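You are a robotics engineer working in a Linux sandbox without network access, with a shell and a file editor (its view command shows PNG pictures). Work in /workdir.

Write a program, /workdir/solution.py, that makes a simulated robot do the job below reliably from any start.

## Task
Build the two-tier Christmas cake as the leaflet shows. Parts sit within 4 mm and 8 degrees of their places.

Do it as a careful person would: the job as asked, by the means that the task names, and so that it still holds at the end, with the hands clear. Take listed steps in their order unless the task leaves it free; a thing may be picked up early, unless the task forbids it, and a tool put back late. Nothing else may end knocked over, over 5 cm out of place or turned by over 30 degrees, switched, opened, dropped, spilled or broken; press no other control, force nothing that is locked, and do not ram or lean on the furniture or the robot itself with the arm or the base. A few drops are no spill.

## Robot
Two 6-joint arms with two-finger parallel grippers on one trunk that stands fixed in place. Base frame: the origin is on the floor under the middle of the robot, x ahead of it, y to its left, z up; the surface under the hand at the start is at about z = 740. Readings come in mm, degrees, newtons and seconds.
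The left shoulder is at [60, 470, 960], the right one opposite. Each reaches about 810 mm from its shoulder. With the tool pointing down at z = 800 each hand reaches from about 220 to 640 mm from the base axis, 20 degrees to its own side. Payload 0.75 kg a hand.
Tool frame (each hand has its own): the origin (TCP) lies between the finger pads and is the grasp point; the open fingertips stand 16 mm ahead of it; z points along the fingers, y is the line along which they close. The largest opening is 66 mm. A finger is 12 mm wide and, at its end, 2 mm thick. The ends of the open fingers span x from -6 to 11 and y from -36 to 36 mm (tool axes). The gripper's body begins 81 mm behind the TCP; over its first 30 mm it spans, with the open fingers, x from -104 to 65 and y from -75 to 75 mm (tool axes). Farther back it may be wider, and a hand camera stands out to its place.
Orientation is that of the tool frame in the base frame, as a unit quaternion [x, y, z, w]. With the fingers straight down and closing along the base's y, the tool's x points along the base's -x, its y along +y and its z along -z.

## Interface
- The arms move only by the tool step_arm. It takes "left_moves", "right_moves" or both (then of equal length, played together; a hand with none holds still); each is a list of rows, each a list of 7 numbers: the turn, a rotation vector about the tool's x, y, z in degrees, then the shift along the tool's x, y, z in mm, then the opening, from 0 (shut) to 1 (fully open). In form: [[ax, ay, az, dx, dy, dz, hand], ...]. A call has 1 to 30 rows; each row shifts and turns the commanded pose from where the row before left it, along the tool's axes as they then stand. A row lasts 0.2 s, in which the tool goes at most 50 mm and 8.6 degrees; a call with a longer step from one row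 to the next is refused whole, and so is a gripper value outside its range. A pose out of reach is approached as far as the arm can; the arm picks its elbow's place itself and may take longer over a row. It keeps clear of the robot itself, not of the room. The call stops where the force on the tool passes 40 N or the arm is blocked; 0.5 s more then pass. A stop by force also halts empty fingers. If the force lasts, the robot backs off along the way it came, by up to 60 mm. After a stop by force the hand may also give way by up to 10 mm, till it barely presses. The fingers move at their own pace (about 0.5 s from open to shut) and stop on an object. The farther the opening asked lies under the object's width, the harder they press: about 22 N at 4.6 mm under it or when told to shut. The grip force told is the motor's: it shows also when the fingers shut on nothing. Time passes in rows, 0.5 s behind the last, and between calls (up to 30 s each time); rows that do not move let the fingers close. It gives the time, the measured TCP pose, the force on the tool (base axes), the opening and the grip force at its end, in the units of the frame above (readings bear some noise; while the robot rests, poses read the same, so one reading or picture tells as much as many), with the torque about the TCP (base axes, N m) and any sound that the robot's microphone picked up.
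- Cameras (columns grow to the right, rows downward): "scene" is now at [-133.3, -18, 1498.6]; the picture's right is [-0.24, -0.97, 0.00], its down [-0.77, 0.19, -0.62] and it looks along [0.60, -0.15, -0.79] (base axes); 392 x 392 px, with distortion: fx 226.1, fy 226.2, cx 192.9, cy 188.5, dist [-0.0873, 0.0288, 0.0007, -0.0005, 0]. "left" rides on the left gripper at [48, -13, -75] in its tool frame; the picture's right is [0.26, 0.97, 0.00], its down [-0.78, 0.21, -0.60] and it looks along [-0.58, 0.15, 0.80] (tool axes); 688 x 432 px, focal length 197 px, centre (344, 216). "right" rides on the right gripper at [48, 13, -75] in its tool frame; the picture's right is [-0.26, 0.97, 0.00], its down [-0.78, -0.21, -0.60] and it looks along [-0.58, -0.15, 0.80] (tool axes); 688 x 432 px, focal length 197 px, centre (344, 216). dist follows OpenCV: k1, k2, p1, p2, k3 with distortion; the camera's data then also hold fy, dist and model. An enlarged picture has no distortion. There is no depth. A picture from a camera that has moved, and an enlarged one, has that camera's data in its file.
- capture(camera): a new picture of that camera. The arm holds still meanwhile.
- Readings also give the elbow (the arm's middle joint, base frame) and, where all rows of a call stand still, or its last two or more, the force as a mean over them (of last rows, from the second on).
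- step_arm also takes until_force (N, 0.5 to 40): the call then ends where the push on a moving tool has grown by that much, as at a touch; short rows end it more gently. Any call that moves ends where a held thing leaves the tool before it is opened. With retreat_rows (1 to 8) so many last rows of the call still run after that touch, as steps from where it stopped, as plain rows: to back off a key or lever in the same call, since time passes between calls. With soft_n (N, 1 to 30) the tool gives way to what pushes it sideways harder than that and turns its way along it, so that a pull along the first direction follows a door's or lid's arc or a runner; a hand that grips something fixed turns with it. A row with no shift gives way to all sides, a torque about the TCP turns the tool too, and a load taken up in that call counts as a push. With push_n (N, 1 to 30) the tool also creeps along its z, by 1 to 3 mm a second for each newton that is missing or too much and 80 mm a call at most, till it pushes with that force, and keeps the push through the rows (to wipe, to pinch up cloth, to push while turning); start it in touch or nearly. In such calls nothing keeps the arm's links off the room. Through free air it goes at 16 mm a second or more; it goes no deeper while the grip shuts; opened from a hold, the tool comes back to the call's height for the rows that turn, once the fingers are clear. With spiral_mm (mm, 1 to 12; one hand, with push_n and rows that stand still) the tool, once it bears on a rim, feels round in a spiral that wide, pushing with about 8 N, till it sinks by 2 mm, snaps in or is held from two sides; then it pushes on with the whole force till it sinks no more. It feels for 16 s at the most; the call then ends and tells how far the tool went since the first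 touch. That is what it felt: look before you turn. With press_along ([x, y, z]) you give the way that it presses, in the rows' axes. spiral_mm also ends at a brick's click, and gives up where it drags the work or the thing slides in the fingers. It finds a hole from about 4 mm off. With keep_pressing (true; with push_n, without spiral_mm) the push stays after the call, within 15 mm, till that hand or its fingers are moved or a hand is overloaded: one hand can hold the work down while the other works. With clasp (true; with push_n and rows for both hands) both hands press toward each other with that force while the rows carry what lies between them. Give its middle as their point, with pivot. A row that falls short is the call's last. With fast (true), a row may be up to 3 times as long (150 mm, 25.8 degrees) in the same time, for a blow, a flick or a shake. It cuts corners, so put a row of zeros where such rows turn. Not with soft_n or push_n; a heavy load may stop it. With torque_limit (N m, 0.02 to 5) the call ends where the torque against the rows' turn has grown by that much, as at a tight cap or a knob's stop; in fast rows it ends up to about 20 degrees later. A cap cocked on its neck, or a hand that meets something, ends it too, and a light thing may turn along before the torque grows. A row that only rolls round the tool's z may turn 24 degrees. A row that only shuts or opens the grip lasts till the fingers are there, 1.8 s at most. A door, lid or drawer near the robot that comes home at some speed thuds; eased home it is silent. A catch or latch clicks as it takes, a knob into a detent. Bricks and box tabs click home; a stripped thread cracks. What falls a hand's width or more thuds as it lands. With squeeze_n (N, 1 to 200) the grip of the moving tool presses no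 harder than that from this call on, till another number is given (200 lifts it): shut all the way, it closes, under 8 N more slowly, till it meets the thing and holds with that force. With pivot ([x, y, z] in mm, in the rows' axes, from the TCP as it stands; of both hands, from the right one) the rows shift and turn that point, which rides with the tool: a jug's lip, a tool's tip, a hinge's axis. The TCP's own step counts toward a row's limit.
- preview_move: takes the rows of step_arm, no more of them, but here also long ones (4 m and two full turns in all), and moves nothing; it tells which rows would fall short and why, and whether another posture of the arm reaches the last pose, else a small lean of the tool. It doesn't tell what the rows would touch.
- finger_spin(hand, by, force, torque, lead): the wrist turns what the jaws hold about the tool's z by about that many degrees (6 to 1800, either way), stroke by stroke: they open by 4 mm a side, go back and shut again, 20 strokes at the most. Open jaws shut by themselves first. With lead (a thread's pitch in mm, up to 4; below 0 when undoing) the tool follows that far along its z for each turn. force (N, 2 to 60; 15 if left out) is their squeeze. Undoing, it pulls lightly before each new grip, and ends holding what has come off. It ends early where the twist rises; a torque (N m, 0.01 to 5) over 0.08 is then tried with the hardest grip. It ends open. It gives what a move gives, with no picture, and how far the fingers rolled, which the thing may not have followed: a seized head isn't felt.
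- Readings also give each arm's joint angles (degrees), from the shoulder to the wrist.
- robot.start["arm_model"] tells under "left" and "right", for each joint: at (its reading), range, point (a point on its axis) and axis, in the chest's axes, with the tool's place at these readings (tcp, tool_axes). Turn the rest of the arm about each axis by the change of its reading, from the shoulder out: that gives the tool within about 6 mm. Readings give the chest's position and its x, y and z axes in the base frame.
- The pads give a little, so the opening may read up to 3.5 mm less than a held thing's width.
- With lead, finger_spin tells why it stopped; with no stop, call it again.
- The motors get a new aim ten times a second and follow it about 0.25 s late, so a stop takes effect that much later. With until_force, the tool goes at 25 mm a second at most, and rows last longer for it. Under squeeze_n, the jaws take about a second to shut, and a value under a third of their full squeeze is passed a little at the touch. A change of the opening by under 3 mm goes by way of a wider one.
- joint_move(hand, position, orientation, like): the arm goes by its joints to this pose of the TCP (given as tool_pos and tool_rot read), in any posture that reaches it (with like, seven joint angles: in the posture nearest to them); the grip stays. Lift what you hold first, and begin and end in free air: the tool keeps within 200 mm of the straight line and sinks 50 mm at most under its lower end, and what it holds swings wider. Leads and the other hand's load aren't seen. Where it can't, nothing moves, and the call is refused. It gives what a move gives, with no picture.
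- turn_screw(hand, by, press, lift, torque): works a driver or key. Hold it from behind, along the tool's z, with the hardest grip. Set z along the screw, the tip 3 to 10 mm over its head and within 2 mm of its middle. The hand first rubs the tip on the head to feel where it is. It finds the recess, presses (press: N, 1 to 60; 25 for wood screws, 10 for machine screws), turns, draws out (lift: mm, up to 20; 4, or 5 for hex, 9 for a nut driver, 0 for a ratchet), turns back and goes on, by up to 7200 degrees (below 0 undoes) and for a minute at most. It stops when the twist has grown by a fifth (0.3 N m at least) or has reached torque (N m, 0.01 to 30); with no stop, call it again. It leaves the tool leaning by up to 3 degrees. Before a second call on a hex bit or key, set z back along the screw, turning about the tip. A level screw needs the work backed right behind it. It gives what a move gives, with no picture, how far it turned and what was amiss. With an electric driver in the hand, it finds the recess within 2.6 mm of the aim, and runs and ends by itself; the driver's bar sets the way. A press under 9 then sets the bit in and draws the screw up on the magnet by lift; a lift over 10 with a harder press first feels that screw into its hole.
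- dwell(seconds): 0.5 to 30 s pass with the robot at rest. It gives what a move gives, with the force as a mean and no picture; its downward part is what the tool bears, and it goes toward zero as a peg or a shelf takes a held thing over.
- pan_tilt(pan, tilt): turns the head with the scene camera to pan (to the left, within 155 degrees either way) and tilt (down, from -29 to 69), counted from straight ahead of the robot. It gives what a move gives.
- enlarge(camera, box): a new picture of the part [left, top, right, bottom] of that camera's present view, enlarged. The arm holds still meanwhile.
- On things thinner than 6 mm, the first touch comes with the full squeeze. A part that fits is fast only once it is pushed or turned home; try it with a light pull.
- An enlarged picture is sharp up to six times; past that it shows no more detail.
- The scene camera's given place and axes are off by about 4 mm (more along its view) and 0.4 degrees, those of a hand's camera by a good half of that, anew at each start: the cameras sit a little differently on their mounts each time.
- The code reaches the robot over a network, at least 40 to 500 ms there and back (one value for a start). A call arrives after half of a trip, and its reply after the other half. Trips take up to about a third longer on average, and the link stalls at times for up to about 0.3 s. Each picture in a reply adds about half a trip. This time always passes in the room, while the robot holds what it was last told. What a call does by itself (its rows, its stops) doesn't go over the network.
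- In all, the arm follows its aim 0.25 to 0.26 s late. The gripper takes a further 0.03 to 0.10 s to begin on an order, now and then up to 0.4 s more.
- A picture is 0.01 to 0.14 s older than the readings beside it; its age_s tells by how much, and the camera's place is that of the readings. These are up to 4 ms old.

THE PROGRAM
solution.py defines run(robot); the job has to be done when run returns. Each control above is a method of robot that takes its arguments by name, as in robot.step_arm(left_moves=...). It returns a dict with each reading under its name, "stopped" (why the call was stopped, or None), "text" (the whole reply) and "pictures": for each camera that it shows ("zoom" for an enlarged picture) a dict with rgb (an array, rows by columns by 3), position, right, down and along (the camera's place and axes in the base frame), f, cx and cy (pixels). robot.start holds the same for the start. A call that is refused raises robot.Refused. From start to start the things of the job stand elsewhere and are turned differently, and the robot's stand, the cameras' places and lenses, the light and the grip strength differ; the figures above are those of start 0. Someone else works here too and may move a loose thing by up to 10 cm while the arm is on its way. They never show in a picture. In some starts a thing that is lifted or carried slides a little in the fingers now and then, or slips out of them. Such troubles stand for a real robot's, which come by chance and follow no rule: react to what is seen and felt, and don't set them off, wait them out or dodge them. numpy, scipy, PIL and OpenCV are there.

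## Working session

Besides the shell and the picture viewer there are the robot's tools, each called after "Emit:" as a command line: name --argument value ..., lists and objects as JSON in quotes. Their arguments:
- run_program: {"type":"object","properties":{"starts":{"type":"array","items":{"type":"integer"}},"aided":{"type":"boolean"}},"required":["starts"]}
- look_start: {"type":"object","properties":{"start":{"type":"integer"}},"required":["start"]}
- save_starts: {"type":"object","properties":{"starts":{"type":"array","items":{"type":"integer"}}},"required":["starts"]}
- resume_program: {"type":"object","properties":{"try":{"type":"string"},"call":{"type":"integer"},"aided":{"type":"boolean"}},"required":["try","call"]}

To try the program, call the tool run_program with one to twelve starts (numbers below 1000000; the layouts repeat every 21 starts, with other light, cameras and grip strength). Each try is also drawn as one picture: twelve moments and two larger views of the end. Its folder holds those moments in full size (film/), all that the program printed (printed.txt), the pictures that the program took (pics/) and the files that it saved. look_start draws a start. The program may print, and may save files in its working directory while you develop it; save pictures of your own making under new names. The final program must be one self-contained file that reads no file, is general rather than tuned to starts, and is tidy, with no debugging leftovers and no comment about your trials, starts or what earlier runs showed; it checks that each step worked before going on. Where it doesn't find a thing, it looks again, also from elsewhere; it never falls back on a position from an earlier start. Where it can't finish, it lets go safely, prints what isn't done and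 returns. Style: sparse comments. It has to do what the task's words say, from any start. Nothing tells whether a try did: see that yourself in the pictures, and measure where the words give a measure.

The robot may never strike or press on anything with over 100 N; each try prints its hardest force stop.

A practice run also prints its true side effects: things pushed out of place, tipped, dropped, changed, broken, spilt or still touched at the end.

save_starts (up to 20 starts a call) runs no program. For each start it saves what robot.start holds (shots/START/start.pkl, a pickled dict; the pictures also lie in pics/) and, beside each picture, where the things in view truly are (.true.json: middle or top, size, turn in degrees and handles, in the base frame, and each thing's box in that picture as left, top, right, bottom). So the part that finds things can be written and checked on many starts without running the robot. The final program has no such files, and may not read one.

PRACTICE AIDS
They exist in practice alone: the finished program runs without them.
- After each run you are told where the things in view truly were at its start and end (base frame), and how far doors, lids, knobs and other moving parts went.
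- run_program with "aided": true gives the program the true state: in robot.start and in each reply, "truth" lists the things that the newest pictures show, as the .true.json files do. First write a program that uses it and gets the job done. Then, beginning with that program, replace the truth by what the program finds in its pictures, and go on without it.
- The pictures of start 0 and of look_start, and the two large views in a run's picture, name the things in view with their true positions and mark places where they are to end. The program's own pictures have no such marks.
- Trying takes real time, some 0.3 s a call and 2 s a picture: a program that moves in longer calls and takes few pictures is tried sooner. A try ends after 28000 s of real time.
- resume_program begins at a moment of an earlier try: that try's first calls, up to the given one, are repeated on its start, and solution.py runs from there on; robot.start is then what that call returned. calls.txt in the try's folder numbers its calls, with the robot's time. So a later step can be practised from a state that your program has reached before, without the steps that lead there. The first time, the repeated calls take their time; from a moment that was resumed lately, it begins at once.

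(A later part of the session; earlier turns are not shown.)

```bash
cd /workdir && cat src/f_rig.py
```

```text
# ---------------------------------------------------------------- moving and looking

class Rig:
    def __init__(self, robot, world):
        self.robot, self.world = robot, world
        self.left, self.right = self.arms = Arm("left", robot.start), Arm("right", robot.start)
        self.head, self.head_fix, self.gains = None, STILL, {}

    def other(self, arm):
        return self.left if arm is self.right else self.right

    def note(self, reply):
        for arm in self.arms:
            arm.read(reply)
        self.track_loads()
        return reply

    def track_loads(self):
        for arm in self.arms:
            if arm.load:
                arm.load.pose = arm.pose * arm.grasp.pose

    def call(self, control, **arguments):
        try:
            return self.note(getattr(self.robot, control)(**arguments))
        except self.robot.Refused as refusal:
            for arm in self.arms:
                arm.aim, arm.in_step, arm.last_run = arm.q, False, None
            raise Trouble(f"a move was refused: {refusal}")

    def play(self, paths, **options):
        """Sends each arm's command through its joint path, one row a point. Gives why it stopped, if it did."""
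        count = max(len(path) for path in paths.values())
        for first in range(0, count, 30):
            index = np.arange(first, min(first + 30, count))
            moves = {arm.name + "_moves": arm.rows_through(np.asarray(path)[np.minimum(index, len(path) - 1)])
                     for arm, path in paths.items()}
            reply = self.call("step_arm", **moves, **options)
            why = reply["stopped"] or next((key for key in reply if "out of reach" in key), None)
            if why:
                for arm in paths:
                    arm.aim, arm.in_step, arm.last_run = arm.q, False, None
                return why
        return None

    def jump(self, arm, q):
        """Goes by the joints, after which the command is known exactly."""
        pose = arm.forward(q)
        self.call("joint_move", hand=arm.name, position=pose.p.tolist(), like=np.insert(q, 2, 0).tolist(),
                  orientation=Rotation.from_matrix(pose.R).as_quat().tolist())
        arm.aim, arm.in_step, arm.last_run = q, True, None

    def resync(self, arm):
        if not arm.in_step:
            with contextlib.suppress(Trouble):
                self.jump(arm, arm.q + arm.edges(arm.q).mean(0))

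    def follow(self, arm, path, **options):
        """Moves along a joint path, then slackens the aim so that the joints stay."""
        self.resync(arm)
        aims, slack = arm.aims_for(path)
        aims = [arm.aim, *aims, aims[-1], path[-1] + arm.edges(path[-1]).mean(0)]
        arm.last_run = path[-1], slack
        why = self.play({arm: [aim for a, b in zip(aims, aims[1:]) for aim in self.spaced(arm, a, b, 46, False, 8)]}, **options)
        if why:
            raise Trouble(f"the {arm.name} arm stopped: {why}")

    @staticmethod
    def shares(rows, ease):
        steps = np.ones(int(rows) + 1)
        if ease and rows > 0.5:
            steps = np.concatenate([[0.3, 0.65], steps[1:], [0.65, 0.3]])
        return np.cumsum(steps) / steps.sum()

    def spaced(self, arm, a, b, speed, ease=True, swing=6.5):
        """Joint points from a to b, close enough for one row each."""
        count = int(np.abs(b - a).max() / 15) + 1
        probe = [arm.forward(a + (b - a) * t) for t in np.linspace(0, 1, count + 1)]
        rows = count * max(max(size_of(p.p - o.p) / speed, size_of(turn_of(p.R @ o.R.T)) / swing) for p, o in zip(probe, probe[1:]))
        return [a + (b - a) * t for t in self.shares(rows, ease)]

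    def line(self, arm, a, goal, speed, ease=False):
        """Joint points that take the tool straight from the joints a to the goal, or None."""
        start = arm.true_pose(a)
        rows = max(size_of(goal.p - start.p) / speed, size_of(turn_of(goal.R @ start.R.T)) / 4)
        poses = [start.toward(goal, t) for t in self.shares(rows, ease)]
        path = arm.readings(np.array([pose.p for pose in poses]), np.array([pose.R for pose in poses]))
        give = np.array([0, 1.5, 3, 3, 3, 2]) * np.linspace(1, 0, len(path) + 1)[1:, None]
        sound = np.all((path > JOINT_LOW - give) & (path < JOINT_HIGH + give)) and np.abs(np.diff([a, *path], axis=0)).max() < 40
        return list(path) if sound else None

    def glide(self, arm, goal, speed=7.0, **options):
        path = self.line(arm, arm.q, goal, speed)
        if path is None:
            raise Trouble(f"the {arm.name} arm cannot reach a place")
        self.follow(arm, path, **options)

    def settle(self, arm, goal, speed=7.0, within=1.0, tries=3):
        """Glides through free air and corrects the miss that the hand's camera tells."""
        for _ in range(tries):
            self.glide(arm, goal, speed)
            self.hand_view(arm)
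            miss = size_of(arm.pose.p - goal.p)
            if miss > 6:
                arm.in_step, arm.last_run, arm.learnt = False, None, arm.learnt / 2
            arm.learn(0.5)
            if miss < within:
                break
        return miss

    def rise(self, arm, height, speed=7.0):
        """Straight up, as far as the arm reaches."""
        for height in np.arange(height, 4, -8):
            path = self.line(arm, arm.q, arm.pose.shifted(UP * height), speed)
            if path:
                return self.follow(arm, path)

    def raised(self, arm, q, rise):
        """The same tool axes higher up, drawn in toward the shoulder as far as the reach asks."""
        pose = arm.true_pose(q)
        inward = unit((arm.shoulder - pose.p) * [1, 1, 0])
        for pull in np.arange(0, rise + 1, 15):
            high = arm.joints_for(pose.shifted(UP * rise + inward * pull))
            if high is not None and np.abs(high - q).max() < 100:
                return high
        return None

    def route(self, arm, goal, margin=16.0):
        """A joint path to the goal that keeps the arm and its load clear of things and of the other arm."""
        other = self.other(arm)
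        tree = cKDTree(other.body(other.q))
        level = arm.load is not None and arm.load.shape.radius > 30

        def room(q):
            body = arm.body(q)
            return min(self.world.room(body, arm.load).min(), tree.query(body, distance_upper_bound=60)[0].min() * 0.6)

        ends = [(arm.true_pose(q).p, room(q) - 2) for q in (arm.q, goal)]

        @functools.cache
        def leg(a, b):
            a, b = np.array(a), np.array(b)
            path = self.line(arm, a, arm.true_pose(b), 18, True) if level else self.spaced(arm, a, b, 26 if arm.load else 34)
            for q in path or []:
                tool = arm.true_pose(q).p
                if room(q) < min(margin, *(clear + 0.2 * size_of(tool - place) for place, clear in ends)):
                    return None
            return path

        rises = (0, 40, 80, 130, 200)
        first, last = ([q if not rise else self.raised(arm, q, rise) for rise in rises] for q in (arm.q, goal))
        inner = arm.inverse(np.array([370, -250 * arm.side, 1080]), tool_axes(35 * arm.side, 15))
        for via in [[]] if level else [[], [inner], [self.parked(arm)]]:
            for i, j in sorted(itertools.product(range(len(rises)), repeat=2), key=sum):
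                if first[i] is not None and last[j] is not None:
                    stops = [arm.q] + [first[i]] * (i > 0) + via + [last[j]] * (j > 0) + [goal]
                    legs = [leg(tuple(a), tuple(b)) for a, b in zip(stops, stops[1:])]
                    if all(legs):
                        return sum(legs, [])
        return None

    def go(self, arm, goal):
        q = arm.joints_for(goal) if isinstance(goal, Pose) else goal
        path = None if q is None else self.route(arm, q) or self.route(arm, q, 8.0)
        if path is None:
            raise Trouble(f"no free way for the {arm.name} arm")
        self.follow(arm, path)
        if np.abs(arm.q - q).max() > 12:
            self.jump(arm, q)

    def parked(self, arm):
        return arm.inverse(np.array([290, -590 * arm.side, 1050]), tool_axes(0, 0))

    def park(self, arm):
        if np.abs(arm.q - self.parked(arm)).max() > 5:
            self.go(arm, self.parked(arm))

    def set_grip(self, arm, width, wait=0):
        self.resync(arm)
        arm.grip = np.clip(width / OPENING, 0, 1)
        self.play({arm: [arm.aim] * (1 + wait)})

    def covered(self, view):
        for arm in self.arms:
            view.cover(arm.pieces(arm.q))
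        if view.camera not in self.gains:
            rgb, seen = view.flat(MAP_CORNER + 100, (400, 1200), COUNTER)
            grey = np.median(rgb[grain(rgb, seen)[1] > 0], 0) + 1
            self.gains[view.camera] = np.nan_to_num((grey[1] / grey) ** 0.7, nan=1).astype(np.float32)
        view.gains = self.gains[view.camera]
        return view

    def hand_view(self, arm, points=None):
        """A picture from the hand, enlarged round the points. Its pose is the best reading of the joints."""
        if points is None:
            data = self.robot.capture(camera=arm.name)["pictures"][arm.name]
        else:
            whole = np.array([344, 216])
            local = (arm.pose * arm.eye).local(points)
            pixels = np.clip(local[:, :2] / np.maximum(local[:, 2:], 5) * 197, -whole, whole) + whole
            half = whole * np.clip((np.ptp(pixels, axis=0) / whole / 2).max(), 1 / 6, 0.99)
            middle = np.clip((pixels.min(0) + pixels.max(0)) / 2, half, 2 * whole - half)
            box = np.round([*(middle - half), *(middle + half)]).astype(int).tolist()
            data = self.robot.enlarge(camera=arm.name, box=box)["pictures"]["zoom"]
        view = View(data, arm.name)
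        tool = view.told * arm.mount.inv()
        q = arm.inverse(tool.p, tool.R)
        if np.abs(q - arm.q).max() < 4:
            arm.q = q
        view.q, view.pose = arm.q, arm.pose * arm.eye
        self.track_loads()
        return self.covered(view)

    def head_view(self, centre, span):
        """An enlarged head picture of about `span` mm round a place."""
        size = self.head.rgb.shape[0]
        half = int(np.clip(span / 2 * self.head.f / self.head.pose.local(centre)[2], size / 12 + 0.5, size / 2 - 1))
        u, v = np.clip(self.head.project(centre), half, size - half).astype(int).tolist()
        view = View(self.robot.enlarge(camera="scene", box=[u - half, v - half, u + half, v + half])["pictures"]["zoom"], "scene")
        view.pose = self.head_fix * view.told
        return self.covered(view)

    def views_of(self, points, arms, border=15):
        box = np.array(list(itertools.product(*zip(points.min(0) - border, points.max(0) + border))))
        return [self.hand_view(arm, box) for arm in arms] + [self.head_view(box.mean(0), np.ptp(box, axis=0).max())]

    def head_survey(self):
        return [self.head_view([x, y, COUNTER], 400) for x in (610, 370) for y in (330, -540, 40, -250)]

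    def overhead_survey(self, shift=0):
        """Looks straight down on the counter, strip by strip."""
        views = []
        for places in zip([(530, -520), (400, -410), (530, -300), (400, -190), (440, -80)],
                          [(420, -10), (500, 95), (380, 170), (540, 230), (440, 330)]):
            paths = {}
            for arm, (x, y) in zip((self.right, self.left), places):
                pose = Pose([x - shift, y - arm.side * (90 + shift), 1035], tool_axes(90 * arm.side, 2))
                paths[arm] = self.spaced(arm, arm.aim, arm.inverse(pose.p, pose.R), 40)
                paths[arm] += paths[arm][-1:] * 2
            self.play(paths)
            for arm, (_, y) in zip((self.right, self.left), places):
                views.append(self.hand_view(arm, np.array([[x, y + side, COUNTER] for x in (220, 720) for side in (-110, 110)])))
        self.play({arm: self.spaced(arm, arm.aim, self.parked(arm), 40) for arm in self.arms})
        return views

    def calibrate(self):
        """Fits the arms' and cameras' errors on the counter's grain. Gives the head's views of the counter."""
        for arm in self.arms:
            self.jump(arm, self.parked(arm))
        self.call("pan_tilt", pan=-7, tilt=50)
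        self.head = self.covered(View(self.robot.capture(camera="scene")["pictures"]["scene"], "scene"))
        views = self.head_survey()
        chart, sightings = grain(*mosaic(views))[0], []
        stations = [(350, 430, 950, 0, 0, 0), (500, 330, 960, 10, 35, 20), (480, 270, 950, 50, 45, -70),
                    (330, 180, 930, 60, 10, -60), (330, 200, 960, 40, 40, -150), (480, 420, 960, -25, 40, -120),
                    (420, 200, 980, 10, 20, 80), (380, 330, 940, 90, 35, 60)]
        for x, y, z, azimuth, lean, roll in stations:
            paths = {}
            for arm in self.arms:
                q = arm.inverse(np.array([x, -y * arm.side, z]), tool_axes(azimuth * arm.side, lean) @ about_z(roll * arm.side))
                paths[arm] = self.spaced(arm, arm.aim, q, 40) + [q]
            self.play(paths)
            for arm in self.arms:
                view = self.hand_view(arm)
                pairs = locate(chart, view)
                if pairs is not None:
                    sightings.append((arm, view, *pairs))
        self.play({arm: self.spaced(arm, arm.aim, self.parked(arm), 40) for arm in self.arms})
        if any(sum(seen[0] is arm for seen in sightings) < 3 for arm in self.arms):
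            raise Trouble("the cameras could not be matched on the counter")
        self.head_fix, misfit = fit_errors(self.arms, self.head.told.p, sightings)
        for view in views + [self.head]:
            view.pose = self.head_fix * view.told
        print(f"calibrated on {len(sightings)} pictures, misfit {misfit:.2f} px")
        return views
```

```bash
cd /workdir && cat src/g_plan.py
```

```text
# ---------------------------------------------------------------- choosing grasps and ways

PAD, TIP = np.array([3.5, 0, 7]), np.array([4, 0, 11])
SPINS, QUARTERS = np.arange(0, 360, 10), np.arange(0, 360, 90)
MEETING = Pose([370, 0, 910])
HOVER = 9.0
# The point of the fingers, its height on the part, the part's width there, the leans from its axis, a cost.
PINCHES = {
    DOWEL: [(point, h, 12, leans, cost + (h < 70)) for h in (45, 60, 75, 90, 105, 117)
            for point, leans, cost in ((PAD, (30, 45, 60), 0), (PAD, (15, 75, 90), 0.7), (TIP, (50, 75, 90), 2))],
    PILLAR: [(PAD, 17, 21.5, (30, 38), 0.5), (PAD, 20, 21.5, (45, 52), 0), (PAD, 25, 21.5, (60, 75, 90), 0),
             (PAD, 32, 21.5, (60, 75, 90), 0.5), (TIP, 22, 21.5, (45, 52, 60, 75, 90), 1.5), (TIP, 47, 27, (0, 15, 30, 45), 3)],
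    FIR: [(PAD, 13, 23, (0, 10, 20, 30, 40, 48, 55, 62, 70, 80, 90), 0), (TIP, 9, 23, (48, 55, 62, 70, 85), 1),
          (TIP, 6, 23, (100, 115, 130, 145), 1),
          (TIP, 21, 19, (0, 10, 20, 30, 40, 50, 60, 70, 80), 2.5), (TIP, 28, 14, (0, 10, 20, 30, 40, 50, 60, 70, 80), 4)],
    CANDLE: [(point, h, 11, leans, cost) for h in (28, 38, 48, 54)
             for point, leans, cost in ((PAD, (15, 30, 45, 60), 0), (PAD, (0, 75, 90), 0.7), (TIP, (75, 90, 110, 130), 2))],
    PLATE: [(PAD, 15.5, 16, (0,), 0), (PAD, 16.5, 16, (10, 20), 0.3), (PAD, 17, 16, (30,), 1)],
}


class Grasp:
    """A part's pose in the tool's frame, the openings to take and to leave it, and the tool's way to it."""

    def __init__(self, shape, pose, point, width, cost=0.0):
        self.shape, self.pose, self.point, self.width, self.cost = shape, pose, point, width, cost
        heights, self.height = np.arange(0, shape.length), pose.local(point)[2]
        x, _, z = pose.at(np.outer(heights, UP)).T
        between, above = (np.abs(x - point[0]) < 14 - 0.4 * z) & (z < 15), heights > self.height
        self.wide, self.loose = (min(2 * shape.radius_at(heights[where]).max(initial=width / 2) + play, OPENING)
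                                 for where, play in ((between, 9 if point is TIP else 14), (between | above, 6)))
        skin = pose.at(shape.skin)
        self.way = [UP * (skin[np.abs(skin[:, 0] - point[0]) < 22, 2].min(initial=0) - 36)]
        self.way_out = [np.zeros(3)]
        if shape is SMALL_CAKE:
            ahead = unit(UP - pose.axis * pose.axis[2]) * 14
            self.way, self.way_out = [ahead + pose.axis * 62, ahead], [ahead]

    def at(self, pose):
        return Grasp(self.shape, pose, self.point, self.width)


@functools.cache
def grasps_of(shape):
    def grasp(point, local, width, lean, cost, spin):
        R = about_y(180 - lean).T @ about_z(spin)
        return Grasp(shape, Pose(point - about_y(180 - lean).T @ local, R), point, width, cost)

    if shape is SMALL_CAKE:
        # Wider than the jaws open, it is wedged where the fingers part toward their roots.
        return [grasp(np.array([-29, 0, -55]), [-6, 0, 38], OPENING, -48, 0, spin) for spin in SPINS]
    grasps = [grasp(point, [0, 0, height], width, lean * side, cost + (side < 0) * 0.8, spin)
              for point, height, width, leans, cost in PINCHES[shape] for lean in leans for side in (1, -1)[:1 + (lean > 0)]
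              for spin in (SPINS if shape is PLATE else [0])]
    body = np.concatenate([RAIL, CAMERA, CAMERA * [1, -1, 1], CAMERA_BOX])
    return [g for g in grasps if shape.distance(g.pose.local(body)).min() > 10]


def strain(q):
    """A cost of postures near the joints' ends and singular places; infinite beyond."""
    cost = (2 * ramp(q[..., 4], 28, 3) ** 2 + ramp(q[..., 4], 105, 123) + 8 * ramp(q[..., 2], 42, 17) ** 3
            + ramp(q[..., 1], 60, 70) + 2 * ramp(np.abs(q[..., 3]), 60, 168) + ramp(np.abs(q[..., 5]), 130, 172))
    return np.where(np.all((q > JOINT_LOW) & (q < JOINT_HIGH), -1), cost, np.inf)


def tool_poses(pose, grasps, spins):
    """Places and axes of the tool, for each grasp and each spin about the part's axis."""
    spun = pose.R @ np.array([about_z(spin) for spin in spins])
    inverse = [grasp.pose.inv() for grasp in grasps]
    return (pose.p + np.einsum("sij,gj->gsi", spun, np.array([i.p for i in inverse])),
            spun @ np.array([i.R for i in inverse])[:, None])


class Seat:
    """Where a part belongs: at height z over a point of its hosts. It slides on over the last `entry` mm."""

    def __init__(self, shape, hosts, point, z, entry):
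        self.shape, self.hosts, self.point, self.z, self.entry = shape, hosts, point, z, entry
        self.part = None

    @property
    def pose(self):
        places = np.array([host.pose.at(self.point) for host in self.hosts])
        middle = places.mean(0)
        ways = places - middle if len(places) > 1 else self.hosts[0].pose.R.T[:1]
        yaw = np.degrees(np.angle(((ways[:, 0] + 1j * ways[:, 1]) ** 4).sum())) / 4
        return Pose([*middle[:2], self.z], about_z(yaw))


Hold = namedtuple("Hold", "cost arm grasp pose tool", defaults=[np.inf, None, None, None, None])
Way = namedtuple("Way", "cost kind hold taker", defaults=[np.inf, None, None, None])


def cheapest(options, nothing):
    return min(options, key=lambda option: option.cost, default=nothing)


def holds(world, arm, part, pose, grasps, rise, taking=False):
    """For each grasp, the best way for the arm to take or leave the part at this pose."""
    spins = SPINS if not part.shape.marks else [0] if taking else QUARTERS
    p, R = tool_poses(pose, grasps, spins)
    ways = np.array([grasp.way if taking else grasp.way_out for grasp in grasps])
    stops = [p] + [p + np.einsum("gsij,gj->gsi", R, way) for way in np.moveaxis(ways, 1, 0) if way.any()]
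    q = arm.readings(np.array(stops + [p + UP * rise]), R)
    slant = np.abs(R[..., 2, 1])
    cost = (strain(q[0]) + strain(q[1:]).max(0) / 2 + 8 * slant
            + np.where((np.abs(q - q[0]).max((0, -1)) < 45) & (slant < 0.55), 0, np.inf))
    found = []
    for i, grasp in enumerate(grasps):
        ok = np.flatnonzero(np.isfinite(cost[i]))
        if len(ok):
            hand = arm.hand(grasp.wide if taking else grasp.loose) @ R[i, ok].transpose(0, 2, 1)
            points = np.concatenate([hand + stop[i, ok, None] for stop in stops], 1)
            room = world.room(points, part, flats=2.5).min(1)
            cost[i, ok] += np.where(room > 0.5, 9 * ramp(room, 13, 0) ** 2, np.inf)
        best = np.argmin(cost[i])
        found.append(Hold(cost[i, best], arm, grasp, pose.spun(spins[best]), Pose(p[i, best], R[i, best])))
    return found


class Planner:
    """Finds how a part gets to a seat: straight, from hand to hand, or set down and taken up anew."""

    def __init__(self, rig, seat):
        self.rig, self.world, self.seat, self.shape = rig, rig.world, seat, seat.shape
        self.grasps = grasps_of(self.shape)
        self.blank = Part(self.shape, MEETING)
        self.direct = {arm: self.to_seat(arm, self.blank, self.grasps) for arm in rig.arms}

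    def to_seat(self, arm, part, grasps):
        drops = {0: 0, 3: 2, 6: 5} if self.shape is FIR else {0: 0}
        found = [[hold._replace(cost=hold.cost + cost) for hold in
                  holds(self.world, arm, part, self.seat.pose.shifted(UP * drop), grasps, self.seat.entry + HOVER + 5)]
                 for drop, cost in drops.items()]
        return [cheapest(options, None) for options in zip(*found)]

    def takes(self, arm, part, pose):
        """The best hold on a part for each grasp; a lying part with like ends may be taken either way."""
        poses = [pose]
        if self.shape in (DOWEL, PILLAR) and abs(pose.axis[2]) < 0.5:
            poses.append(pose * Pose([0, 0, self.shape.length], about_y(180)))
        found = [holds(self.world, arm, part, pose, self.grasps, 30, taking=True) for pose in poses]
        return [cheapest(options, None) for options in zip(*found)]

    def rests(self, lying):
        """Free places to set the part down, within reach of both arms."""
        reach = self.shape.length / 2 * lying + 18
        xy = np.mgrid[310:520:6, -200:220:6].reshape(2, -1).T.astype(float)
        ring = xy[:, None] + [about_z(a)[:2, 0] * reach for a in range(0, 360, 30)]
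        ground = self.world.ground(xy)
        level = (self.world.ground(ring.reshape(-1, 2)).reshape(len(xy), -1) == ground[:, None]).all(1) & (ground <= BOARD_TOP)
        others = [part.skin[:, :2] for part in self.world.parts if all(part is not arm.load for arm in self.rig.arms)]
        room = cKDTree(np.concatenate(others)).query(xy)[0] - reach
        edge = (self.world.ground((2 * ring - xy[:, None]).reshape(-1, 2)).reshape(len(xy), -1) < ground[:, None]).any(1)
        far = np.max([size_of(xy - arm.shoulder[:2]) for arm in self.rig.arms], 0)
        score, poses = np.minimum(room, 50) + 20 * edge - 0.25 * far, []
        tilt, rise, _ = RESTS[self.shape][lying]
        for i in np.argsort(-score):
            if len(poses) < 8 and level[i] and room[i] > 6 and all(size_of(xy[i] - pose.p[:2]) > 55 for pose in poses):
                for R in [about_z(yaw) @ about_y(tilt) for yaw in (range(0, 360, 90) if lying else [0])]:
                    poses.append(Pose([*(xy[i] - R[:2, 2] * self.shape.length / 2), ground[i] + rise], R))
        return poses

    def relays(self):
        """Places to set the part down, each with the cost from there on."""
        places = []
        for lying in () if self.shape.marks else (1,) if self.shape in (DOWEL, CANDLE) else (0, 1):
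            for pose in self.rests(lying):
                cost = min((take.cost + take.grasp.cost + put.cost for arm in self.rig.arms if self.can_seat(arm)
                            for take, put in zip(self.takes(arm, self.blank, pose), self.direct[arm])), default=np.inf)
                places.append((cost + 4 + 6 * lying, pose))
        return sorted((place for place in places if np.isfinite(place[0])), key=lambda place: place[0])

    def can_seat(self, arm):
        return np.isfinite(cheapest(self.direct[arm], None).cost)

    def meeting(self, arm, grasp):
        """The cheapest way to hand the part over in the air."""
        def stances(arm, grasp):
            p, R = tool_poses(MEETING, [grasp], SPINS)
            cost = strain(arm.readings(p[0], R[0])) + 3 * (1 - arm.side * unit(R[0, :, :2, 2])[:, 1])
            return [Hold(cost[i], arm, grasp, MEETING.spun(SPINS[i]), Pose(p[0, i], R[0, i])) for i in np.argsort(cost)[:4:3]]

        other, best = self.rig.other(arm), Way()
        givers = [(give, cKDTree(give.tool.at(arm.hand(grasp.wide)))) for give in stances(arm, grasp)]
        for put in sorted(self.direct[other], key=lambda put: put.cost + put.grasp.cost):
            base = put.cost + put.grasp.cost + 3
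            if base < best.cost and abs(put.grasp.height - grasp.height) > 19:
                for (give, tree), take in itertools.product(givers, stances(other, put.grasp)):
                    gap = tree.query(take.tool.at(other.hand(put.grasp.wide)), distance_upper_bound=30)[0].min()
                    cost = base + (give.cost + take.cost) / 2 + 9 * ramp(gap, 22, 6) ** 2
                    if gap > 7 and cost < best.cost:
                        best = Way(cost, "hand over", give, take)
        return best

    def ways(self, arm, part, grasps, direct, enough=4.0):
        """For each grasp of this arm, the best way on."""
        ways = [Way(put.cost, "seat", put) for put in direct]
        if cheapest(ways, Way()).cost > enough and self.shape in (DOWEL, CANDLE):
            ways = [cheapest([way, self.meeting(arm, grasp)], None) for way, grasp in zip(ways, grasps)]
        for onward, pose in self.relays if cheapest(ways, Way()).cost > enough + 6 * (self.shape in (DOWEL, CANDLE)) else []:
            if onward < cheapest(ways, Way()).cost + 3:
                puts = holds(self.world, arm, part, pose, grasps, 30)
                ways = [cheapest([way, Way(put.cost + onward, "set down", put)], None) for way, put in zip(ways, puts)]
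        return ways

    def way_on(self, arm):
        return self.ways(arm, arm.load, [arm.grasp], self.to_seat(arm, arm.load, [arm.grasp]))[0]

    def pick(self, parts):
        """The best part to fetch, and the hold on it."""
        options = []
        for arm, part in itertools.product(self.rig.arms, parts):
            missed = [grasp for place, grasp in self.world.misses if size_of(place - part.middle) < 15]
            options += [(take.cost + take.grasp.cost + 3 * len(missed) + 5 * missed.count(take.grasp), part, take, put)
                        for take, put in zip(self.takes(arm, part, part.pose), self.direct[arm]) if np.isfinite(take.cost)]
        best = min(((cost + put.cost, part, take) for cost, part, take, put in options), key=lambda o: o[0],
                   default=(np.inf, None, None))
        for arm in self.rig.arms:
            for cost, part, take, put in sorted((o for o in options if o[2].arm is arm), key=lambda o: o[0]):
                if cost + 4 < best[0]:
                    onward = self.onward(arm, take.grasp)
                    best = min(best, (cost + onward, part, take), key=lambda o: o[0])
        return best

    @functools.cache
    def onward(self, arm, grasp):
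        return self.ways(arm, self.blank, [grasp], [self.direct[arm][self.grasps.index(grasp)]])[0].cost


def viewpoints(rig, arm, tools, target):
    """Joint angles from which an arm sees the target well, and leaves it in the head's sight,
    while the other works at these tool poses."""
    world, other, options = rig.world, rig.other(arm), []
    busy = cKDTree(np.concatenate([other.body(q) for q in [other.q, *map(other.joints_for, tools)] if q is not None]))
    across = (tools[0] if tools else other.pose).R[:, 1]
    for azimuth, elevation, distance in itertools.product(range(0, 360, 12), (22, 34, 48), (200, 260, 330)):
        R, sight = tool_axes(azimuth, 79 - elevation), tool_axes(azimuth, 90 - elevation)[:, 2]
        eye = target - sight * distance
        q = arm.readings(eye - R @ arm.mount.p, R)
        options.append((strain(q) + distance / 90 + elevation / 30 + 3 * (1 - abs(unit(R[:, 0] * [1, 1, 0]) @ across)), q, eye))
    found, ray = [], unit(rig.head.pose.p - target)
    for cost, q, eye in sorted(options, key=lambda option: option[0]):
        if len(found) == 45 or not np.isfinite(cost):
            break
        body = arm.body(q)
        if world.room(body).min() > 22 and busy.query(body, distance_upper_bound=50)[0].min() > 38:
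            hidden = world.hides(other.load)(target + np.outer([4, 10, 18, 26], UP), eye).mean()
            found.append((cost + 6 * hidden + 2 * ramp(size_of(np.cross(body - target, ray)).min(), 70, 10), q))
    return [q for _, q in sorted(found, key=lambda option: option[0])]
```

```bash
cd /workdir && cat src/h_work.py
```

```text
# ---------------------------------------------------------------- handling parts

class Lost(Trouble):
    """A thing is not where it was thought to be."""


def doubt_of(part):
    """How far a resting part may be off in each of its shifts and turns."""
    if part.tilt > 8:
        return [2, 2, 0.8, 1.5, 1.5, 2]
    sway = {CANDLE: 2.5, DOWEL: 0.7}.get(part.shape, 0.1)
    return [2, 2, 0.6 if part.seat else 0.2, sway, sway, 2 if part.shape.marks else 0.05]


class Worker:
    def __init__(self, rig):
        self.rig, self.world = rig, rig.world

    def refit(self, part, views, doubt, least=0.42):
        """Measures a resting part anew. Tells whether it was seen."""
        pose, met = fit_pose(part.shape, part.pose, views, doubt, self.world.hides(part))
        if agreement(met) >= least:
            part.pose = pose
        return agreement(met) >= least

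    def check(self, part, views):
        if not self.refit(part, views, doubt_of(part), 0.36):
            raise Lost(f"a {part.shape.name} is not where it was")

    def fit_stack(self, views, doubt, pivot):
        bodies = [(part.shape, part.pose, self.world.hides(part)) for part in self.world.stack if part.shape.marks or part.shape is DOWEL]
        motion, met = fit_motion(bodies, views, doubt, pivot)
        return agreement(met), motion

    def move_stack(self, motion):
        for part in self.world.stack:
            part.pose = motion * part.pose

    def check_stack(self, views, target):
        """Follows the large cake, with what is on it, if it has shifted. Then aligns the views on it."""
        middle = self.world.stack[0].middle
        still, _ = self.fit_stack(views, [0.3, 0.3, 0.1, 0.05, 0.05, 0.2], middle)
        quality, motion = self.fit_stack(views, [2.5, 2.5, 0.2, 0.05, 0.05, 2], middle)
        if max(still, quality) < 0.4:
            quality, motion = self.fit_stack(views, [8, 8, 0.2, 0.05, 0.05, 5], middle)
        if max(still, quality) < 0.4:
            raise Lost("the large cake is not where it was")
        if quality > still + 0.06:
            self.move_stack(motion)
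        for view in views:
            doubt = np.repeat([1.5, 0.3], 3) * (0.35 if view.camera == "scene" else 1)
            quality, motion = self.fit_stack([view], doubt, target)
            if quality > 0.45:
                view.pose = motion.inv() * view.pose

    def find_stack(self, views):
        """Searches round the large cake's last place, first for its rim and then for its turn."""
        cake = self.world.stack[0]
        views = best_views(views, cake.top)

        def tried(motion, doubt):
            self.move_stack(motion)
            quality, refined = self.fit_stack(views, doubt, cake.middle)
            self.move_stack(motion.inv())
            return quality, refined * motion

        fits = [tried(STILL, doubt_of(cake))]
        if fits[0][0] < 0.55:
            shifts = itertools.product(range(-100, 101, 25), range(-100, 101, 25), [0])
            fits += [tried(Pose(shift), [10, 10, 0.2, 0.05, 0.05, 2]) for shift in shifts]
            _, best = max(fits, key=lambda fit: fit[0])
            fits += [tried(best.turned(about_z(yaw), best.at(cake.middle)), doubt_of(cake)) for yaw in range(-42, 45, 6)]
        quality, motion = max(fits, key=lambda fit: fit[0])
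        if quality > 0.45:
            self.move_stack(motion)

    def check_load(self, arm, views, least=0.35):
        """Measures how the part sits in the fingers. Tells whether it was seen."""
        part, tool, fits = arm.load, arm.pose, []
        if arm.width < 3:
            raise Lost(f"the {part.shape.name} is not in the fingers")
        for doubt in ([2.5, 1.2, 2.5, 2, 4, 2], [7, 2, 7, 4, 18, 4]):
            pose, met = fit_pose(part.shape, part.pose, views, doubt, self.world.hides(part), tool.at(arm.grasp.point), tool.R)
            fits.append((agreement(met) - 0.1 * len(fits), pose))
            if agreement(met) > (0.5 if part.shape.colour == "white" else 0.62):
                break
        quality, pose = max(fits, key=lambda fit: fit[0])
        if quality > least:
            part.pose, arm.grasp = pose, arm.grasp.at(tool.inv() * pose)
        return quality > least

    def grip(self, part, hold, look):
        """Brings the fingers round the part, which `look` measures anew on the way, and shuts them."""
        rig, arm, grasp = self.rig, hold.arm, hold.grasp
        offset, planned = part.pose.inv() * hold.tool, part.middle
        rig.set_grip(arm, grasp.wide)
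        rig.go(arm, hold.tool * Pose(grasp.way[0]))
        look()
        if size_of(part.middle - planned) > 7:
            raise Trouble(f"the {part.shape.name} has moved")
        if size_of(arm.pose.p - (part.pose * offset).at(grasp.way[0])) > 2.5:
            rig.settle(arm, part.pose * offset * Pose(grasp.way[0]), within=2, tries=2)
        trail = [arm.pose]
        try:
            for way in grasp.way[1:]:
                rig.settle(arm, part.pose * offset * Pose(way), within=2, tries=2)
                trail.append(arm.pose)
                look()
            for _ in range(1 if part.shape is SMALL_CAKE else 3):
                rig.settle(arm, part.pose * offset, tries=1)
                look()
                if size_of(arm.pose.p - (part.pose * offset).p) < 1.6:
                    break
            rig.set_grip(arm, 0, wait=2)
            if not -7 < arm.width - grasp.width < 7:
                raise Lost(f"the fingers missed the {part.shape.name}")
        except Trouble:
            rig.set_grip(arm, grasp.wide, wait=1)
            for pose in reversed(trail):
                rig.follow(arm, rig.spaced(arm, arm.q, arm.readings(pose.p, pose.R), 7))
            raise

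    def lift(self, arm):
        """Up until the load is free of whatever it stood in."""
        skin = arm.load.skin
        height = next((h for h in range(15, 110, 5) if self.world.room(skin + UP * h, arm.load, clutter=False).min() > 1), 15)
        self.rig.rise(arm, height + 13, 6)

    def take(self, part, hold):
        rig, arm = self.rig, hold.arm
        rig.park(rig.other(arm))
        self.world.misses.append((part.middle, hold.grasp))
        self.grip(part, hold, lambda: self.check(part, rig.views_of(part.skin, [arm])))
        arm.load, arm.grasp = part, hold.grasp
        rig.track_loads()
        self.lift(arm)
        self.check_load(arm, rig.views_of(part.skin, [arm]))
        self.world.misses.pop()

    def hand_over(self, give, take):
        rig, giver, taker, part = self.rig, give.arm, take.arm, give.arm.load
        planned = giver.grasp
        rig.park(taker)
        rig.go(giver, give.tool)
        self.check_load(giver, rig.views_of(part.skin, [giver]))
        if self.slipped(giver, planned):
            return
        take = take._replace(tool=part.pose * give.pose.inv() * take.tool)
        self.grip(part, take, lambda: self.check_load(giver, rig.views_of(part.skin, rig.arms)))
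        giver.load, taker.load, taker.grasp = None, part, take.grasp
        rig.set_grip(giver, giver.grasp.wide, wait=1)
        rig.glide(giver, giver.pose * Pose(giver.grasp.way[0] * 1.3))
        self.check_load(taker, rig.views_of(part.skin, rig.arms))

    @staticmethod
    def slipped(arm, planned):
        now = arm.grasp
        return abs(now.height - planned.height) > 6 or angle_between(now.pose.axis, planned.pose.axis) > 9

    def watch(self, arm, tools, target):
        """Brings a free hand's camera to bear on the target. Gives that arm, in a list, if it can."""
        for q in viewpoints(self.rig, arm, tools, target)[:4]:
            path = self.rig.route(arm, q)
            if path:
                arm.grip = 1.0
                self.rig.follow(arm, path)
                return [arm]
        return []

    def inspect(self, points, arms):
        """Views of these points on the cake, and of the tier below them, aligned on the cake."""
        floor = self.world.ground(points.mean(0, keepdims=True)[:, :2])[0] - 8
        skin = np.concatenate([points] + [part.skin for part in self.world.stack if part.shape.marks])
        views = self.rig.views_of(skin[skin[:, 2] > floor], arms, 6)
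        self.check_stack(views, np.append(points.mean(0)[:2], floor + 20))
        return views

    def inspect_anew(self, points):
        for arm in self.rig.arms:
            self.rig.park(arm)
        return self.inspect(points, sum((self.watch(arm, [], points.mean(0)) for arm in self.rig.arms[::-1]), []))

    def put(self, hold, seat=None):
        """Lowers the load onto its seat, or onto a free place, and leaves it there."""
        rig, arm, part, planned = self.rig, hold.arm, hold.arm.load, hold.arm.grasp
        entry, drop, aside = seat.entry if seat else 0, hold.pose.p[2] - seat.z if seat else 0, np.zeros(3)
        leeway = 3 if not seat else 0.9 if part.shape is CANDLE else 1.3

        def place():
            return (seat.pose if seat else hold.pose).shifted(aside)

        def tool_at(height):
            R = turn_onto(part.pose.axis, place().axis) @ part.pose.R
            if part.shape.marks:
                R = about_z((heading(place().R[:, 0]) - heading(R[:, 0]) + 45) % 90 - 45) @ R
            return Pose(place().p + UP * height, R) * arm.grasp.pose.inv()

        def pictures():
            return self.inspect(part.skin, eyes) if seat else rig.views_of(part.skin, eyes)

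        def look(hovering=True):
            views = pictures()
            if not self.check_load(arm, views, 0.35 if hovering else 0.5) and hovering:
                raise Trouble(f"the {part.shape.name} cannot be made out in the fingers")
            for host in seat.hosts if seat and hovering else []:
                if host.seat:
                    self.refit(host, views, np.array(doubt_of(host)) / 2, 0.55)
            return part.pose.p - place().p

        rig.park(rig.other(arm))
        rig.go(arm, hold.tool.shifted(UP * (entry + HOVER + 5 - drop)))
        eyes = [arm]
        if seat:
            eyes += self.watch(rig.other(arm), [hold.tool.shifted(UP * h) for h in (0, 60, 110)], place().p + UP * entry)
        off = look()
        for _ in range(3):
            for _ in range(5):
                if self.slipped(arm, planned):
                    return
                rig.settle(arm, tool_at(entry + HOVER / 2), 5, within=0.8 * leeway, tries=2)
                off = look()
                if size_of(off[:2]) < leeway and size_of(turn_of(tool_at(0).R @ arm.pose.R.T)) < 1.5:
                    break
            if not seat:
                break
            rig.glide(arm, tool_at(max(entry - 9, drop)), 3)
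            off = look(hovering=False)
            if off[2] < max(entry - 4, drop + 2) and size_of(off[:2]) < 5 and not self.slipped(arm, planned):
                aside[:2] = off[:2] * ramp(size_of(off[:2]), 1, 3)
                break
            rig.rise(arm, entry + HOVER - off[2] + 2, 4)
            look()
        else:
            raise Trouble(f"the {part.shape.name} does not go on")
        depth = drop - 1.0
        for _ in range(4):
            rig.glide(arm, tool_at(depth), 4)
            off = look(hovering=False)
            if off[2] < drop + 2:
                break
            depth -= min(1.5 * (off[2] - drop) + 1, 8)
        self.release(arm)
        if not self.stands(part, pictures(), seat) and not (seat and self.stands(part, self.inspect_anew(part.skin), seat)):
            raise Lost(f"the {part.shape.name} did not stay where it was put")
        if seat:
            part.seat, seat.part = seat, part

    def release(self, arm):
        rig, part, grasp = self.rig, arm.load, arm.grasp
        rig.follow(arm, [arm.q])
        arm.load = None
        rig.set_grip(arm, grasp.loose, wait=1)
        if grasp.way_out[0].any():
            rig.glide(arm, arm.pose * Pose(grasp.way_out[0]), 4)
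        rig.rise(arm, part.skin[:, 2].max() - arm.pose.at(FINGER)[:, 2].min() + 12)

    def stands(self, part, views, seat):
        """Whether a part that was let go is seen where it should be."""
        faint = part.shape.colour == "white"
        if not self.refit(part, views, [2, 2, 0.7 if faint else 3, 3, 3, 2 if part.shape.marks else 0.05], 0.3 if faint else 0.4):
            return False
        if seat is None:
            return True
        off = part.pose.p - seat.pose.p
        return size_of(off[:2]) < 4.5 and abs(off[2]) < 3.6 and part.tilt < 7.5
```

```bash
cd /workdir && cat src/y_job.py src/z_main.py dev/log.py dev/main.py dev/devtools.py
```

```text
# ---------------------------------------------------------------- the job

DOWEL_DEPTH, CANDLE_DEPTH = 60, 16.5
COUNTS = {PLATE: 1, SMALL_CAKE: 1, DOWEL: 4, CANDLE: 4, FIR: 4, PILLAR: 4}


class Job:
    def __init__(self, robot):
        self.world = World()
        self.rig = Rig(robot, self.world)
        self.worker = Worker(self.rig)
        self.surveys = 0

    def loose(self, shape):
        return [part for part in self.world.of(shape) if part.seat is None]

    def holder(self):
        return next((arm for arm in self.rig.arms if arm.load), None)

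    def survey(self, views=None):
        """Finds everything anew, each time from other places."""
        world, rig = self.world, self.rig
        for arm in rig.arms:
            rig.park(arm)
            arm.grip = 1.0
        views = (views or rig.head_survey()) + rig.overhead_survey(25 * (self.surveys % 3))
        self.surveys += 1
        if len(world.boards) < 2:
            world.find_boards(views)
        if not world.parts:
            world.find_disc(LARGE_CAKE, views)
        if not world.parts:
            return
        self.worker.find_stack(views)
        world.parts = [part for part in world.parts if part in world.stack
                       or self.worker.refit(part, best_views(views, part.middle), doubt_of(part), 0.5)]
        for shape, count in COUNTS.items():
            missing = count - len(world.of(shape))
            if missing and shape.marks:
                world.find_disc(shape, views)
            elif missing:
                world.find_parts(shape, views, missing)
        world.find_clutter(views)

    def prepare(self):
        self.survey(self.rig.calibrate())
        while len(self.world.parts) <= sum(COUNTS.values()) and self.surveys < 3:
            self.survey()
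        if not self.world.parts:
            raise Trouble("the large cake was not found")

    def advance(self, seat):
        """Takes a part one leg farther on its way to the seat."""
        planner, arm = Planner(self.rig, seat), self.holder()
        if arm is None:
            parts, place = self.loose(seat.shape), Part(seat.shape, seat.pose)
            cost, part, hold = planner.pick([part for part in parts if part.overlaps(place)] or parts)
            if not np.isfinite(cost):
                raise Lost(f"no {seat.shape.name} can be reached")
            return self.worker.take(part, hold)
        way = planner.way_on(arm)
        if not np.isfinite(way.cost):
            raise Trouble(f"no way to bring the {seat.shape.name} to its place")
        if way.kind == "hand over":
            return self.worker.hand_over(way.hold, way.taker)
        return self.worker.put(way.hold, seat if way.kind == "seat" else None)

    def recover(self, trouble, seat):
        """Frees the load, if there still is one, and looks for what was lost."""
        rig, arm, lost = self.rig, self.holder(), isinstance(trouble, Lost)
        if arm:
            rig.set_grip(arm, 0, wait=3)
            self.worker.lift(arm)
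            if arm.width < 3:
                self.world.parts.remove(arm.load)
                arm.load, lost = None, True
            elif lost:
                rig.park(rig.other(arm))
                rig.go(arm, arm.pose.shifted(unit((arm.shoulder - arm.pose.p) * [1, 1, 0]) * 150 + UP * 30))
                self.worker.find_stack(rig.head_survey())
        if lost and self.holder() is None:
            self.survey()
            if len(self.world.of(seat.shape)) < COUNTS[seat.shape]:
                self.world.parts.append(Part(seat.shape, seat.pose))
                part = self.world.parts[-1]
                if self.worker.stands(part, self.worker.inspect_anew(part.skin), seat):
                    part.seat, seat.part = seat, part
                else:
                    self.world.parts.pop()

    def fill(self, seats):
        """Fills the seats, those far from the right shoulder first, and gives their parts."""
        for seat in sorted(seats, key=lambda seat: -size_of(seat.pose.p - self.rig.right.shoulder)):
            troubles = 0
            for _ in range(30):
                if seat.part or troubles > 5:
                    break
                try:
                    self.advance(seat)
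                except Trouble as trouble:
                    print(f"trying again: {trouble}")
                    troubles += 1
                    with contextlib.suppress(Trouble):
                        self.recover(trouble, seat)
            if not seat.part:
                raise Trouble(f"a {seat.shape.name} could not be put in its place")
        return [seat.part for seat in seats]

    def upset(self, seats):
        """Looks the seats over and frees those whose parts no longer stand right."""
        points, doubtful = np.concatenate([seat.part.skin for seat in seats]), seats
        for _ in range(2):
            if doubtful:
                views = self.worker.inspect_anew(points)
                doubtful = [seat for seat in doubtful if not self.worker.stands(seat.part, views, seat)]
            points = doubtful[0].part.skin if doubtful else None
        for seat in doubtful:
            seat.part.seat = seat.part = None
        return doubtful

    def build(self):
        self.prepare()
        cake = self.world.stack[0]
        tip = CAKE_TOP - DOWEL_DEPTH + DOWEL.length
        plate_top = CAKE_TOP + PILLAR.length + 4
        small_top = plate_top + SMALL_CAKE.length
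        dowels = self.fill([Seat(DOWEL, [cake], hole.p, CAKE_TOP - DOWEL_DEPTH, DOWEL_DEPTH) for _, hole in LARGE_CAKE.marks])
        self.fill([Seat(PILLAR, [dowel], UP * DOWEL.length, CAKE_TOP, tip - CAKE_TOP) for dowel in dowels])
        plate, = self.fill([Seat(PLATE, dowels, UP * DOWEL.length, plate_top - 4, tip - plate_top + 4)])
        small, = self.fill([Seat(SMALL_CAKE, [plate], UP * PLATE.length, plate_top, PLATE.length - 4)])
        firs = [Seat(FIR, [dowel], UP * DOWEL.length, plate_top, tip - plate_top) for dowel in dowels]
        candles = [Seat(CANDLE, [small], hole.p, small_top - CANDLE_DEPTH, CANDLE_DEPTH) for _, hole in SMALL_CAKE.marks]
        for _ in range(3):
            self.fill(firs)
            self.fill(candles)
            if not self.upset(firs + candles):
                return
            self.survey()

    def stand_down(self):
        """Sets down what is held and takes the hands clear."""
        arm = self.holder()
        if arm:
            with contextlib.suppress(Trouble):
                self.worker.lift(arm)
                self.worker.lay_down(arm)
        for arm in self.rig.arms:
            with contextlib.suppress(Trouble):
                if arm.load:
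                    self.worker.lower_and_release(arm)
                self.rig.park(arm)

    def report(self):
        left = {shape.name: count - sum(part.seat is not None for part in self.world.of(shape)) for shape, count in COUNTS.items()}
        missing = ", ".join(f"{count} {name}" for name, count in left.items() if count)
        print(f"not in place: {missing}" if missing else "the cake is built")


def run(robot):
    job = Job(robot)
    try:
        job.build()
    except Trouble as trouble:
        print(f"stopping: {trouble}")
    job.stand_down()
    job.report()


LOG=dict(n=0,robot=None,clock=0,strips=[])
_print=print
def say(*a):
    with open('log.txt','a') as f: _print('[%4.0f]'%LOG['clock'],*a,file=f)
def print(*a):
    say(*a); _print('[%4.0f]'%LOG['clock'],*a)
_note=Rig.note
def note(self,reply):
    LOG['clock']=reply.get('clock',LOG['clock'])
    if reply.get('stopped'): say('STOPPED',reply['stopped'])
    odd=[k+': '+str(reply[k])[:80] for k in reply if any(w in k for w in ('sound','reach','heard','short'))and reply[k]]
    if odd: say('ODD',odd)
    return _note(self,reply)
Rig.note=note
_fit=fit_motion
def packed(v):
    o=object.__new__(View); o.__dict__.update(v.__dict__); o.rgb=cv2.imencode('.jpg',v.rgb,[1,93])[1]; o.open=cv2.imencode('.png',v.open)[1]; return o
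def fit_motion(bodies,views,doubt,pivot,axes=np.eye(3)):
    motion,met=_fit(bodies,views,doubt,pivot,axes)
    if LOG.get('on'):
        LOG['n']+=1; n=LOG['n']; shape,pose,_=bodies[0]; out=motion*pose
        if shape is LARGE_CAKE: say('   st %d'%n,[v.camera[0] for v in views],'d',(motion.at(pivot)-pivot).round(1),'yaw %.1f'%turn_of(motion.R)[2],'met',met)
        else: say('   fit %d %s%s'%(n,shape.name,' (held)' if axes[2,2]!=1 else ''),out.p.round(1),'d',(out.p-pose.p).round(1),'rot',turn_of(motion.R).round(1),'tilt %.1f'%angle_between(out.axis,UP),'met',met)
        for v in views:
            if not hasattr(v,'vid'):
                v.vid=LOG['v']=LOG.get('v',0)+1; dump('view_%04d.pkl'%v.vid,packed(v))
        w=LOG['world']
        dump('fit_%04d.pkl'%n,dict(shape=shape,pose=pose,out=out,doubt=doubt,axes=axes,pivot=pivot,met=met,views=[(v.vid,v.pose) for v in views],
             bodies=[(s,motion*p) for s,p,_ in bodies],parts=[(p.shape,p.pose) for p in w.parts if p.pose is not pose],boards=w.boards))
    return motion,met
_call=Rig.call
def call(self,control,**a):
    return _call(self,control,**a)
def traced(cls,name,text,after=None):
    f=getattr(cls,name)
    def g(self,*a,**k):
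        if text: say(name,text(self,*a,**k))
        r=f(self,*a,**k)
        if after: say(' ',name,after(self,r,*a,**k))
        return r
    setattr(cls,name,g)
def hd(h):
    ax=h.grasp.pose.axis
    return '%s h%.0f lean%.0f az%.0f c%.1f at %s'%(h.arm.name,h.grasp.height,np.degrees(np.arctan2(-ax[0],-ax[2])),heading(h.tool.axis),h.cost,h.pose.p.round())
traced(Worker,'take',lambda s,p,h:p.shape.name+' tilt %.0f '%p.tilt+hd(h))
traced(Worker,'put',lambda s,h,seat=None:('SEAT ' if seat else 'rest ')+hd(h))
traced(Worker,'hand_over',lambda s,a,b:hd(a)+' -> '+hd(b))
traced(Worker,'confirm',None,lambda s,r,p,seat,v:'%s off %s tilt %.1f'%(p.shape.name,(p.pose.p-seat.pose.p).round(1) if seat else '',p.tilt))
traced(Worker,'watch',None,lambda s,r,*a:len(r))
traced(Rig,'set_grip',None,lambda s,r,arm,w,**k:'%s %.0f -> %.1f'%(arm.name,w,arm.width))
traced(Rig,'glide',None,lambda s,r,arm,goal,*a,**k:'%s miss %s force %s q2 %.0f q4 %.0f'%(arm.name,(arm.pose.p-goal.p).round(1),arm.force,arm.q[2],arm.q[4]))
_survey=Job.survey
def survey(self,*a):
    LOG['on']=False; LOG['world']=self.world; _survey(self,*a); LOG['on']=True
    say('survey',[(p.shape.name,p.middle.round().astype(int).tolist(),round(p.tilt)) for p in self.world.parts if not p.seat])
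    dump('world_%d.pkl'%self.surveys,dict(world=self.world,arms=self.rig.arms))
Job.survey=survey
class Counted:
    def __init__(self,robot): self.r=robot; self.start=robot.start; self.Refused=robot.Refused
    def __getattr__(self,name):
        def f(**a):
            LOG['calls']=LOG.get('calls',0)+1
            return getattr(self.r,name)(**a)
        return f
def checkpoint(job):
    rig=job.rig; n=LOG['calls']; say('CHECKPOINT',n,'seated',len(job.world.stack)-1)
    dump('ck_%04d.pkl'%n,dict(parts=[(p.shape,p.pose,bool(p.seat)) for p in job.world.parts],boards=job.world.boards,clutter=None if job.world.clutter is None else np.minimum(job.world.clutter,100).astype(np.int8),
        arms=[{k:v for k,v in a.__dict__.items() if k not in('load','grasp','last_run')} for a in rig.arms],head=packed(rig.head),fix=rig.head_fix,gains=rig.gains,calls=n))
_advance=Job.advance
def advance(self,seat):
    if LOG.get('resumed'):
        for p in self.world.parts:
            if p.seat is True and p.shape is seat.shape and size_of(p.pose.p-seat.pose.p)<8: p.seat,seat.part=seat,p; return
    if self.holder() is None: checkpoint(self)
    _advance(self,seat)
Job.advance=advance
def run(robot):
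    if STATE:
        import base64,zlib
        open('state.pkl','wb').write(zlib.decompress(base64.b64decode(STATE[0]))); d=load('state.pkl')
        robot=Counted(robot); robot.start={**STATE[1],**robot.start}
        job=Job(robot); w=job.world; rig=job.rig
        for s,pose,seated in d['parts']: w.parts.append(Part(s,pose)); w.parts[-1].seat=seated or None
        w.boards=d['boards']; w.clutter=None if d['clutter'] is None else d['clutter'].astype(float)
        for a,x in zip(rig.arms,d['arms']): a.__dict__.update(x)
        rig.head=d['head']; rig.head.rgb=cv2.imdecode(rig.head.rgb,1); rig.head_fix=d['fix']; rig.gains=d['gains']
        LOG.update(calls=d['calls'],on=True,world=w,resumed=True); job.prepare=lambda:None; job.surveys=1
    else: job=Job(Counted(robot))
    try: job.build()
    except Trouble as t: print('GAVE UP',t)
    print('seated',sum(bool(p.seat) for p in job.world.parts))
    say('end',[(p.shape.name,p.middle.round(1).tolist()) for p in job.world.stack])


import pickle, time
np.set_printoptions(precision=2, suppress=True, linewidth=170)
def dump(name, obj):
    def plain(o):
        if isinstance(o, Shape): return {'__shape__': [k for k, v in globals().items() if v is o and k.isupper()][0]}
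        if type(o).__name__ in ('Pose','View','Arm','Part','Grasp','World','Seat'):
            return {'__cls__': type(o).__name__, **{k: plain(v) for k, v in o.__dict__.items() if k not in ('robot','soft','rig','bright','seat','misses')}}
        if isinstance(o, dict): return {k: plain(v) for k, v in o.items()}
        if isinstance(o, (list, tuple)): return [plain(v) for v in o]
        return o
    pickle.dump(plain(obj), open(name, 'wb'))
def load(name):
    def rich(o):
        if isinstance(o, dict) and '__shape__' in o: return globals()[o['__shape__']]
        if isinstance(o, dict) and '__cls__' in o:
            x = object.__new__(globals()[o['__cls__']]); x.__dict__.update({'gains':np.ones(3,np.float32)} if o['__cls__']=='View' else {}); x.__dict__.update({k: rich(v) for k, v in o.items() if k != '__cls__'}); return x
        if isinstance(o, dict): return {k: rich(v) for k, v in o.items()}
        if isinstance(o, list): return [rich(v) for v in o]
        return o
    return rich(pickle.load(open(name, 'rb')))
def overlay(view, items, size=250, crop=True, text=''):
    """items: (shape, pose[, colour])"""
    P=[view.project(it[0].outline(it[1],view.pose.p)[0]) for it in items]
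    h,w=view.rgb.shape[:2]
    if crop:
        a=np.concatenate(P); c=(a.min(0)+a.max(0))/2; r=np.ptp(a,axis=0).max()*0.65+6; s=size/(2*r); o=c-r; shape=(size,size)
    else: s=size/h; o=np.array([-.5,-.5]); shape=(int(w*s),size)
    im=cv2.warpAffine(view.rgb,np.array([[s,0,-o[0]*s],[0,s,-o[1]*s]]),shape,flags=cv2.INTER_CUBIC)
    for it,p in zip(items,P):
        for u in (p-o)*s:
            if np.abs(u).max()<5000: cv2.circle(im,(int(round(u[0])),int(round(u[1]))),1 if size>200 and crop else 0,it[2] if len(it)>2 else (255,0,255),-1)
    cv2.putText(im,text,(2,12),0,0.42,(0,255,255),1)
    return im
def sheet(ims, cols, name='/workdir/pics/a.png'):
    H=max(i.shape[0] for i in ims);W=max(i.shape[1] for i in ims)
    ims=[cv2.copyMakeBorder(i,0,H-i.shape[0],0,W-i.shape[1],0) for i in ims]
    while len(ims)%cols: ims.append(ims[0]*0)
    cv2.imwrite(name,np.vstack([np.hstack(ims[i:i+cols]) for i in range(0,len(ims),cols)])[...,::-1])
```

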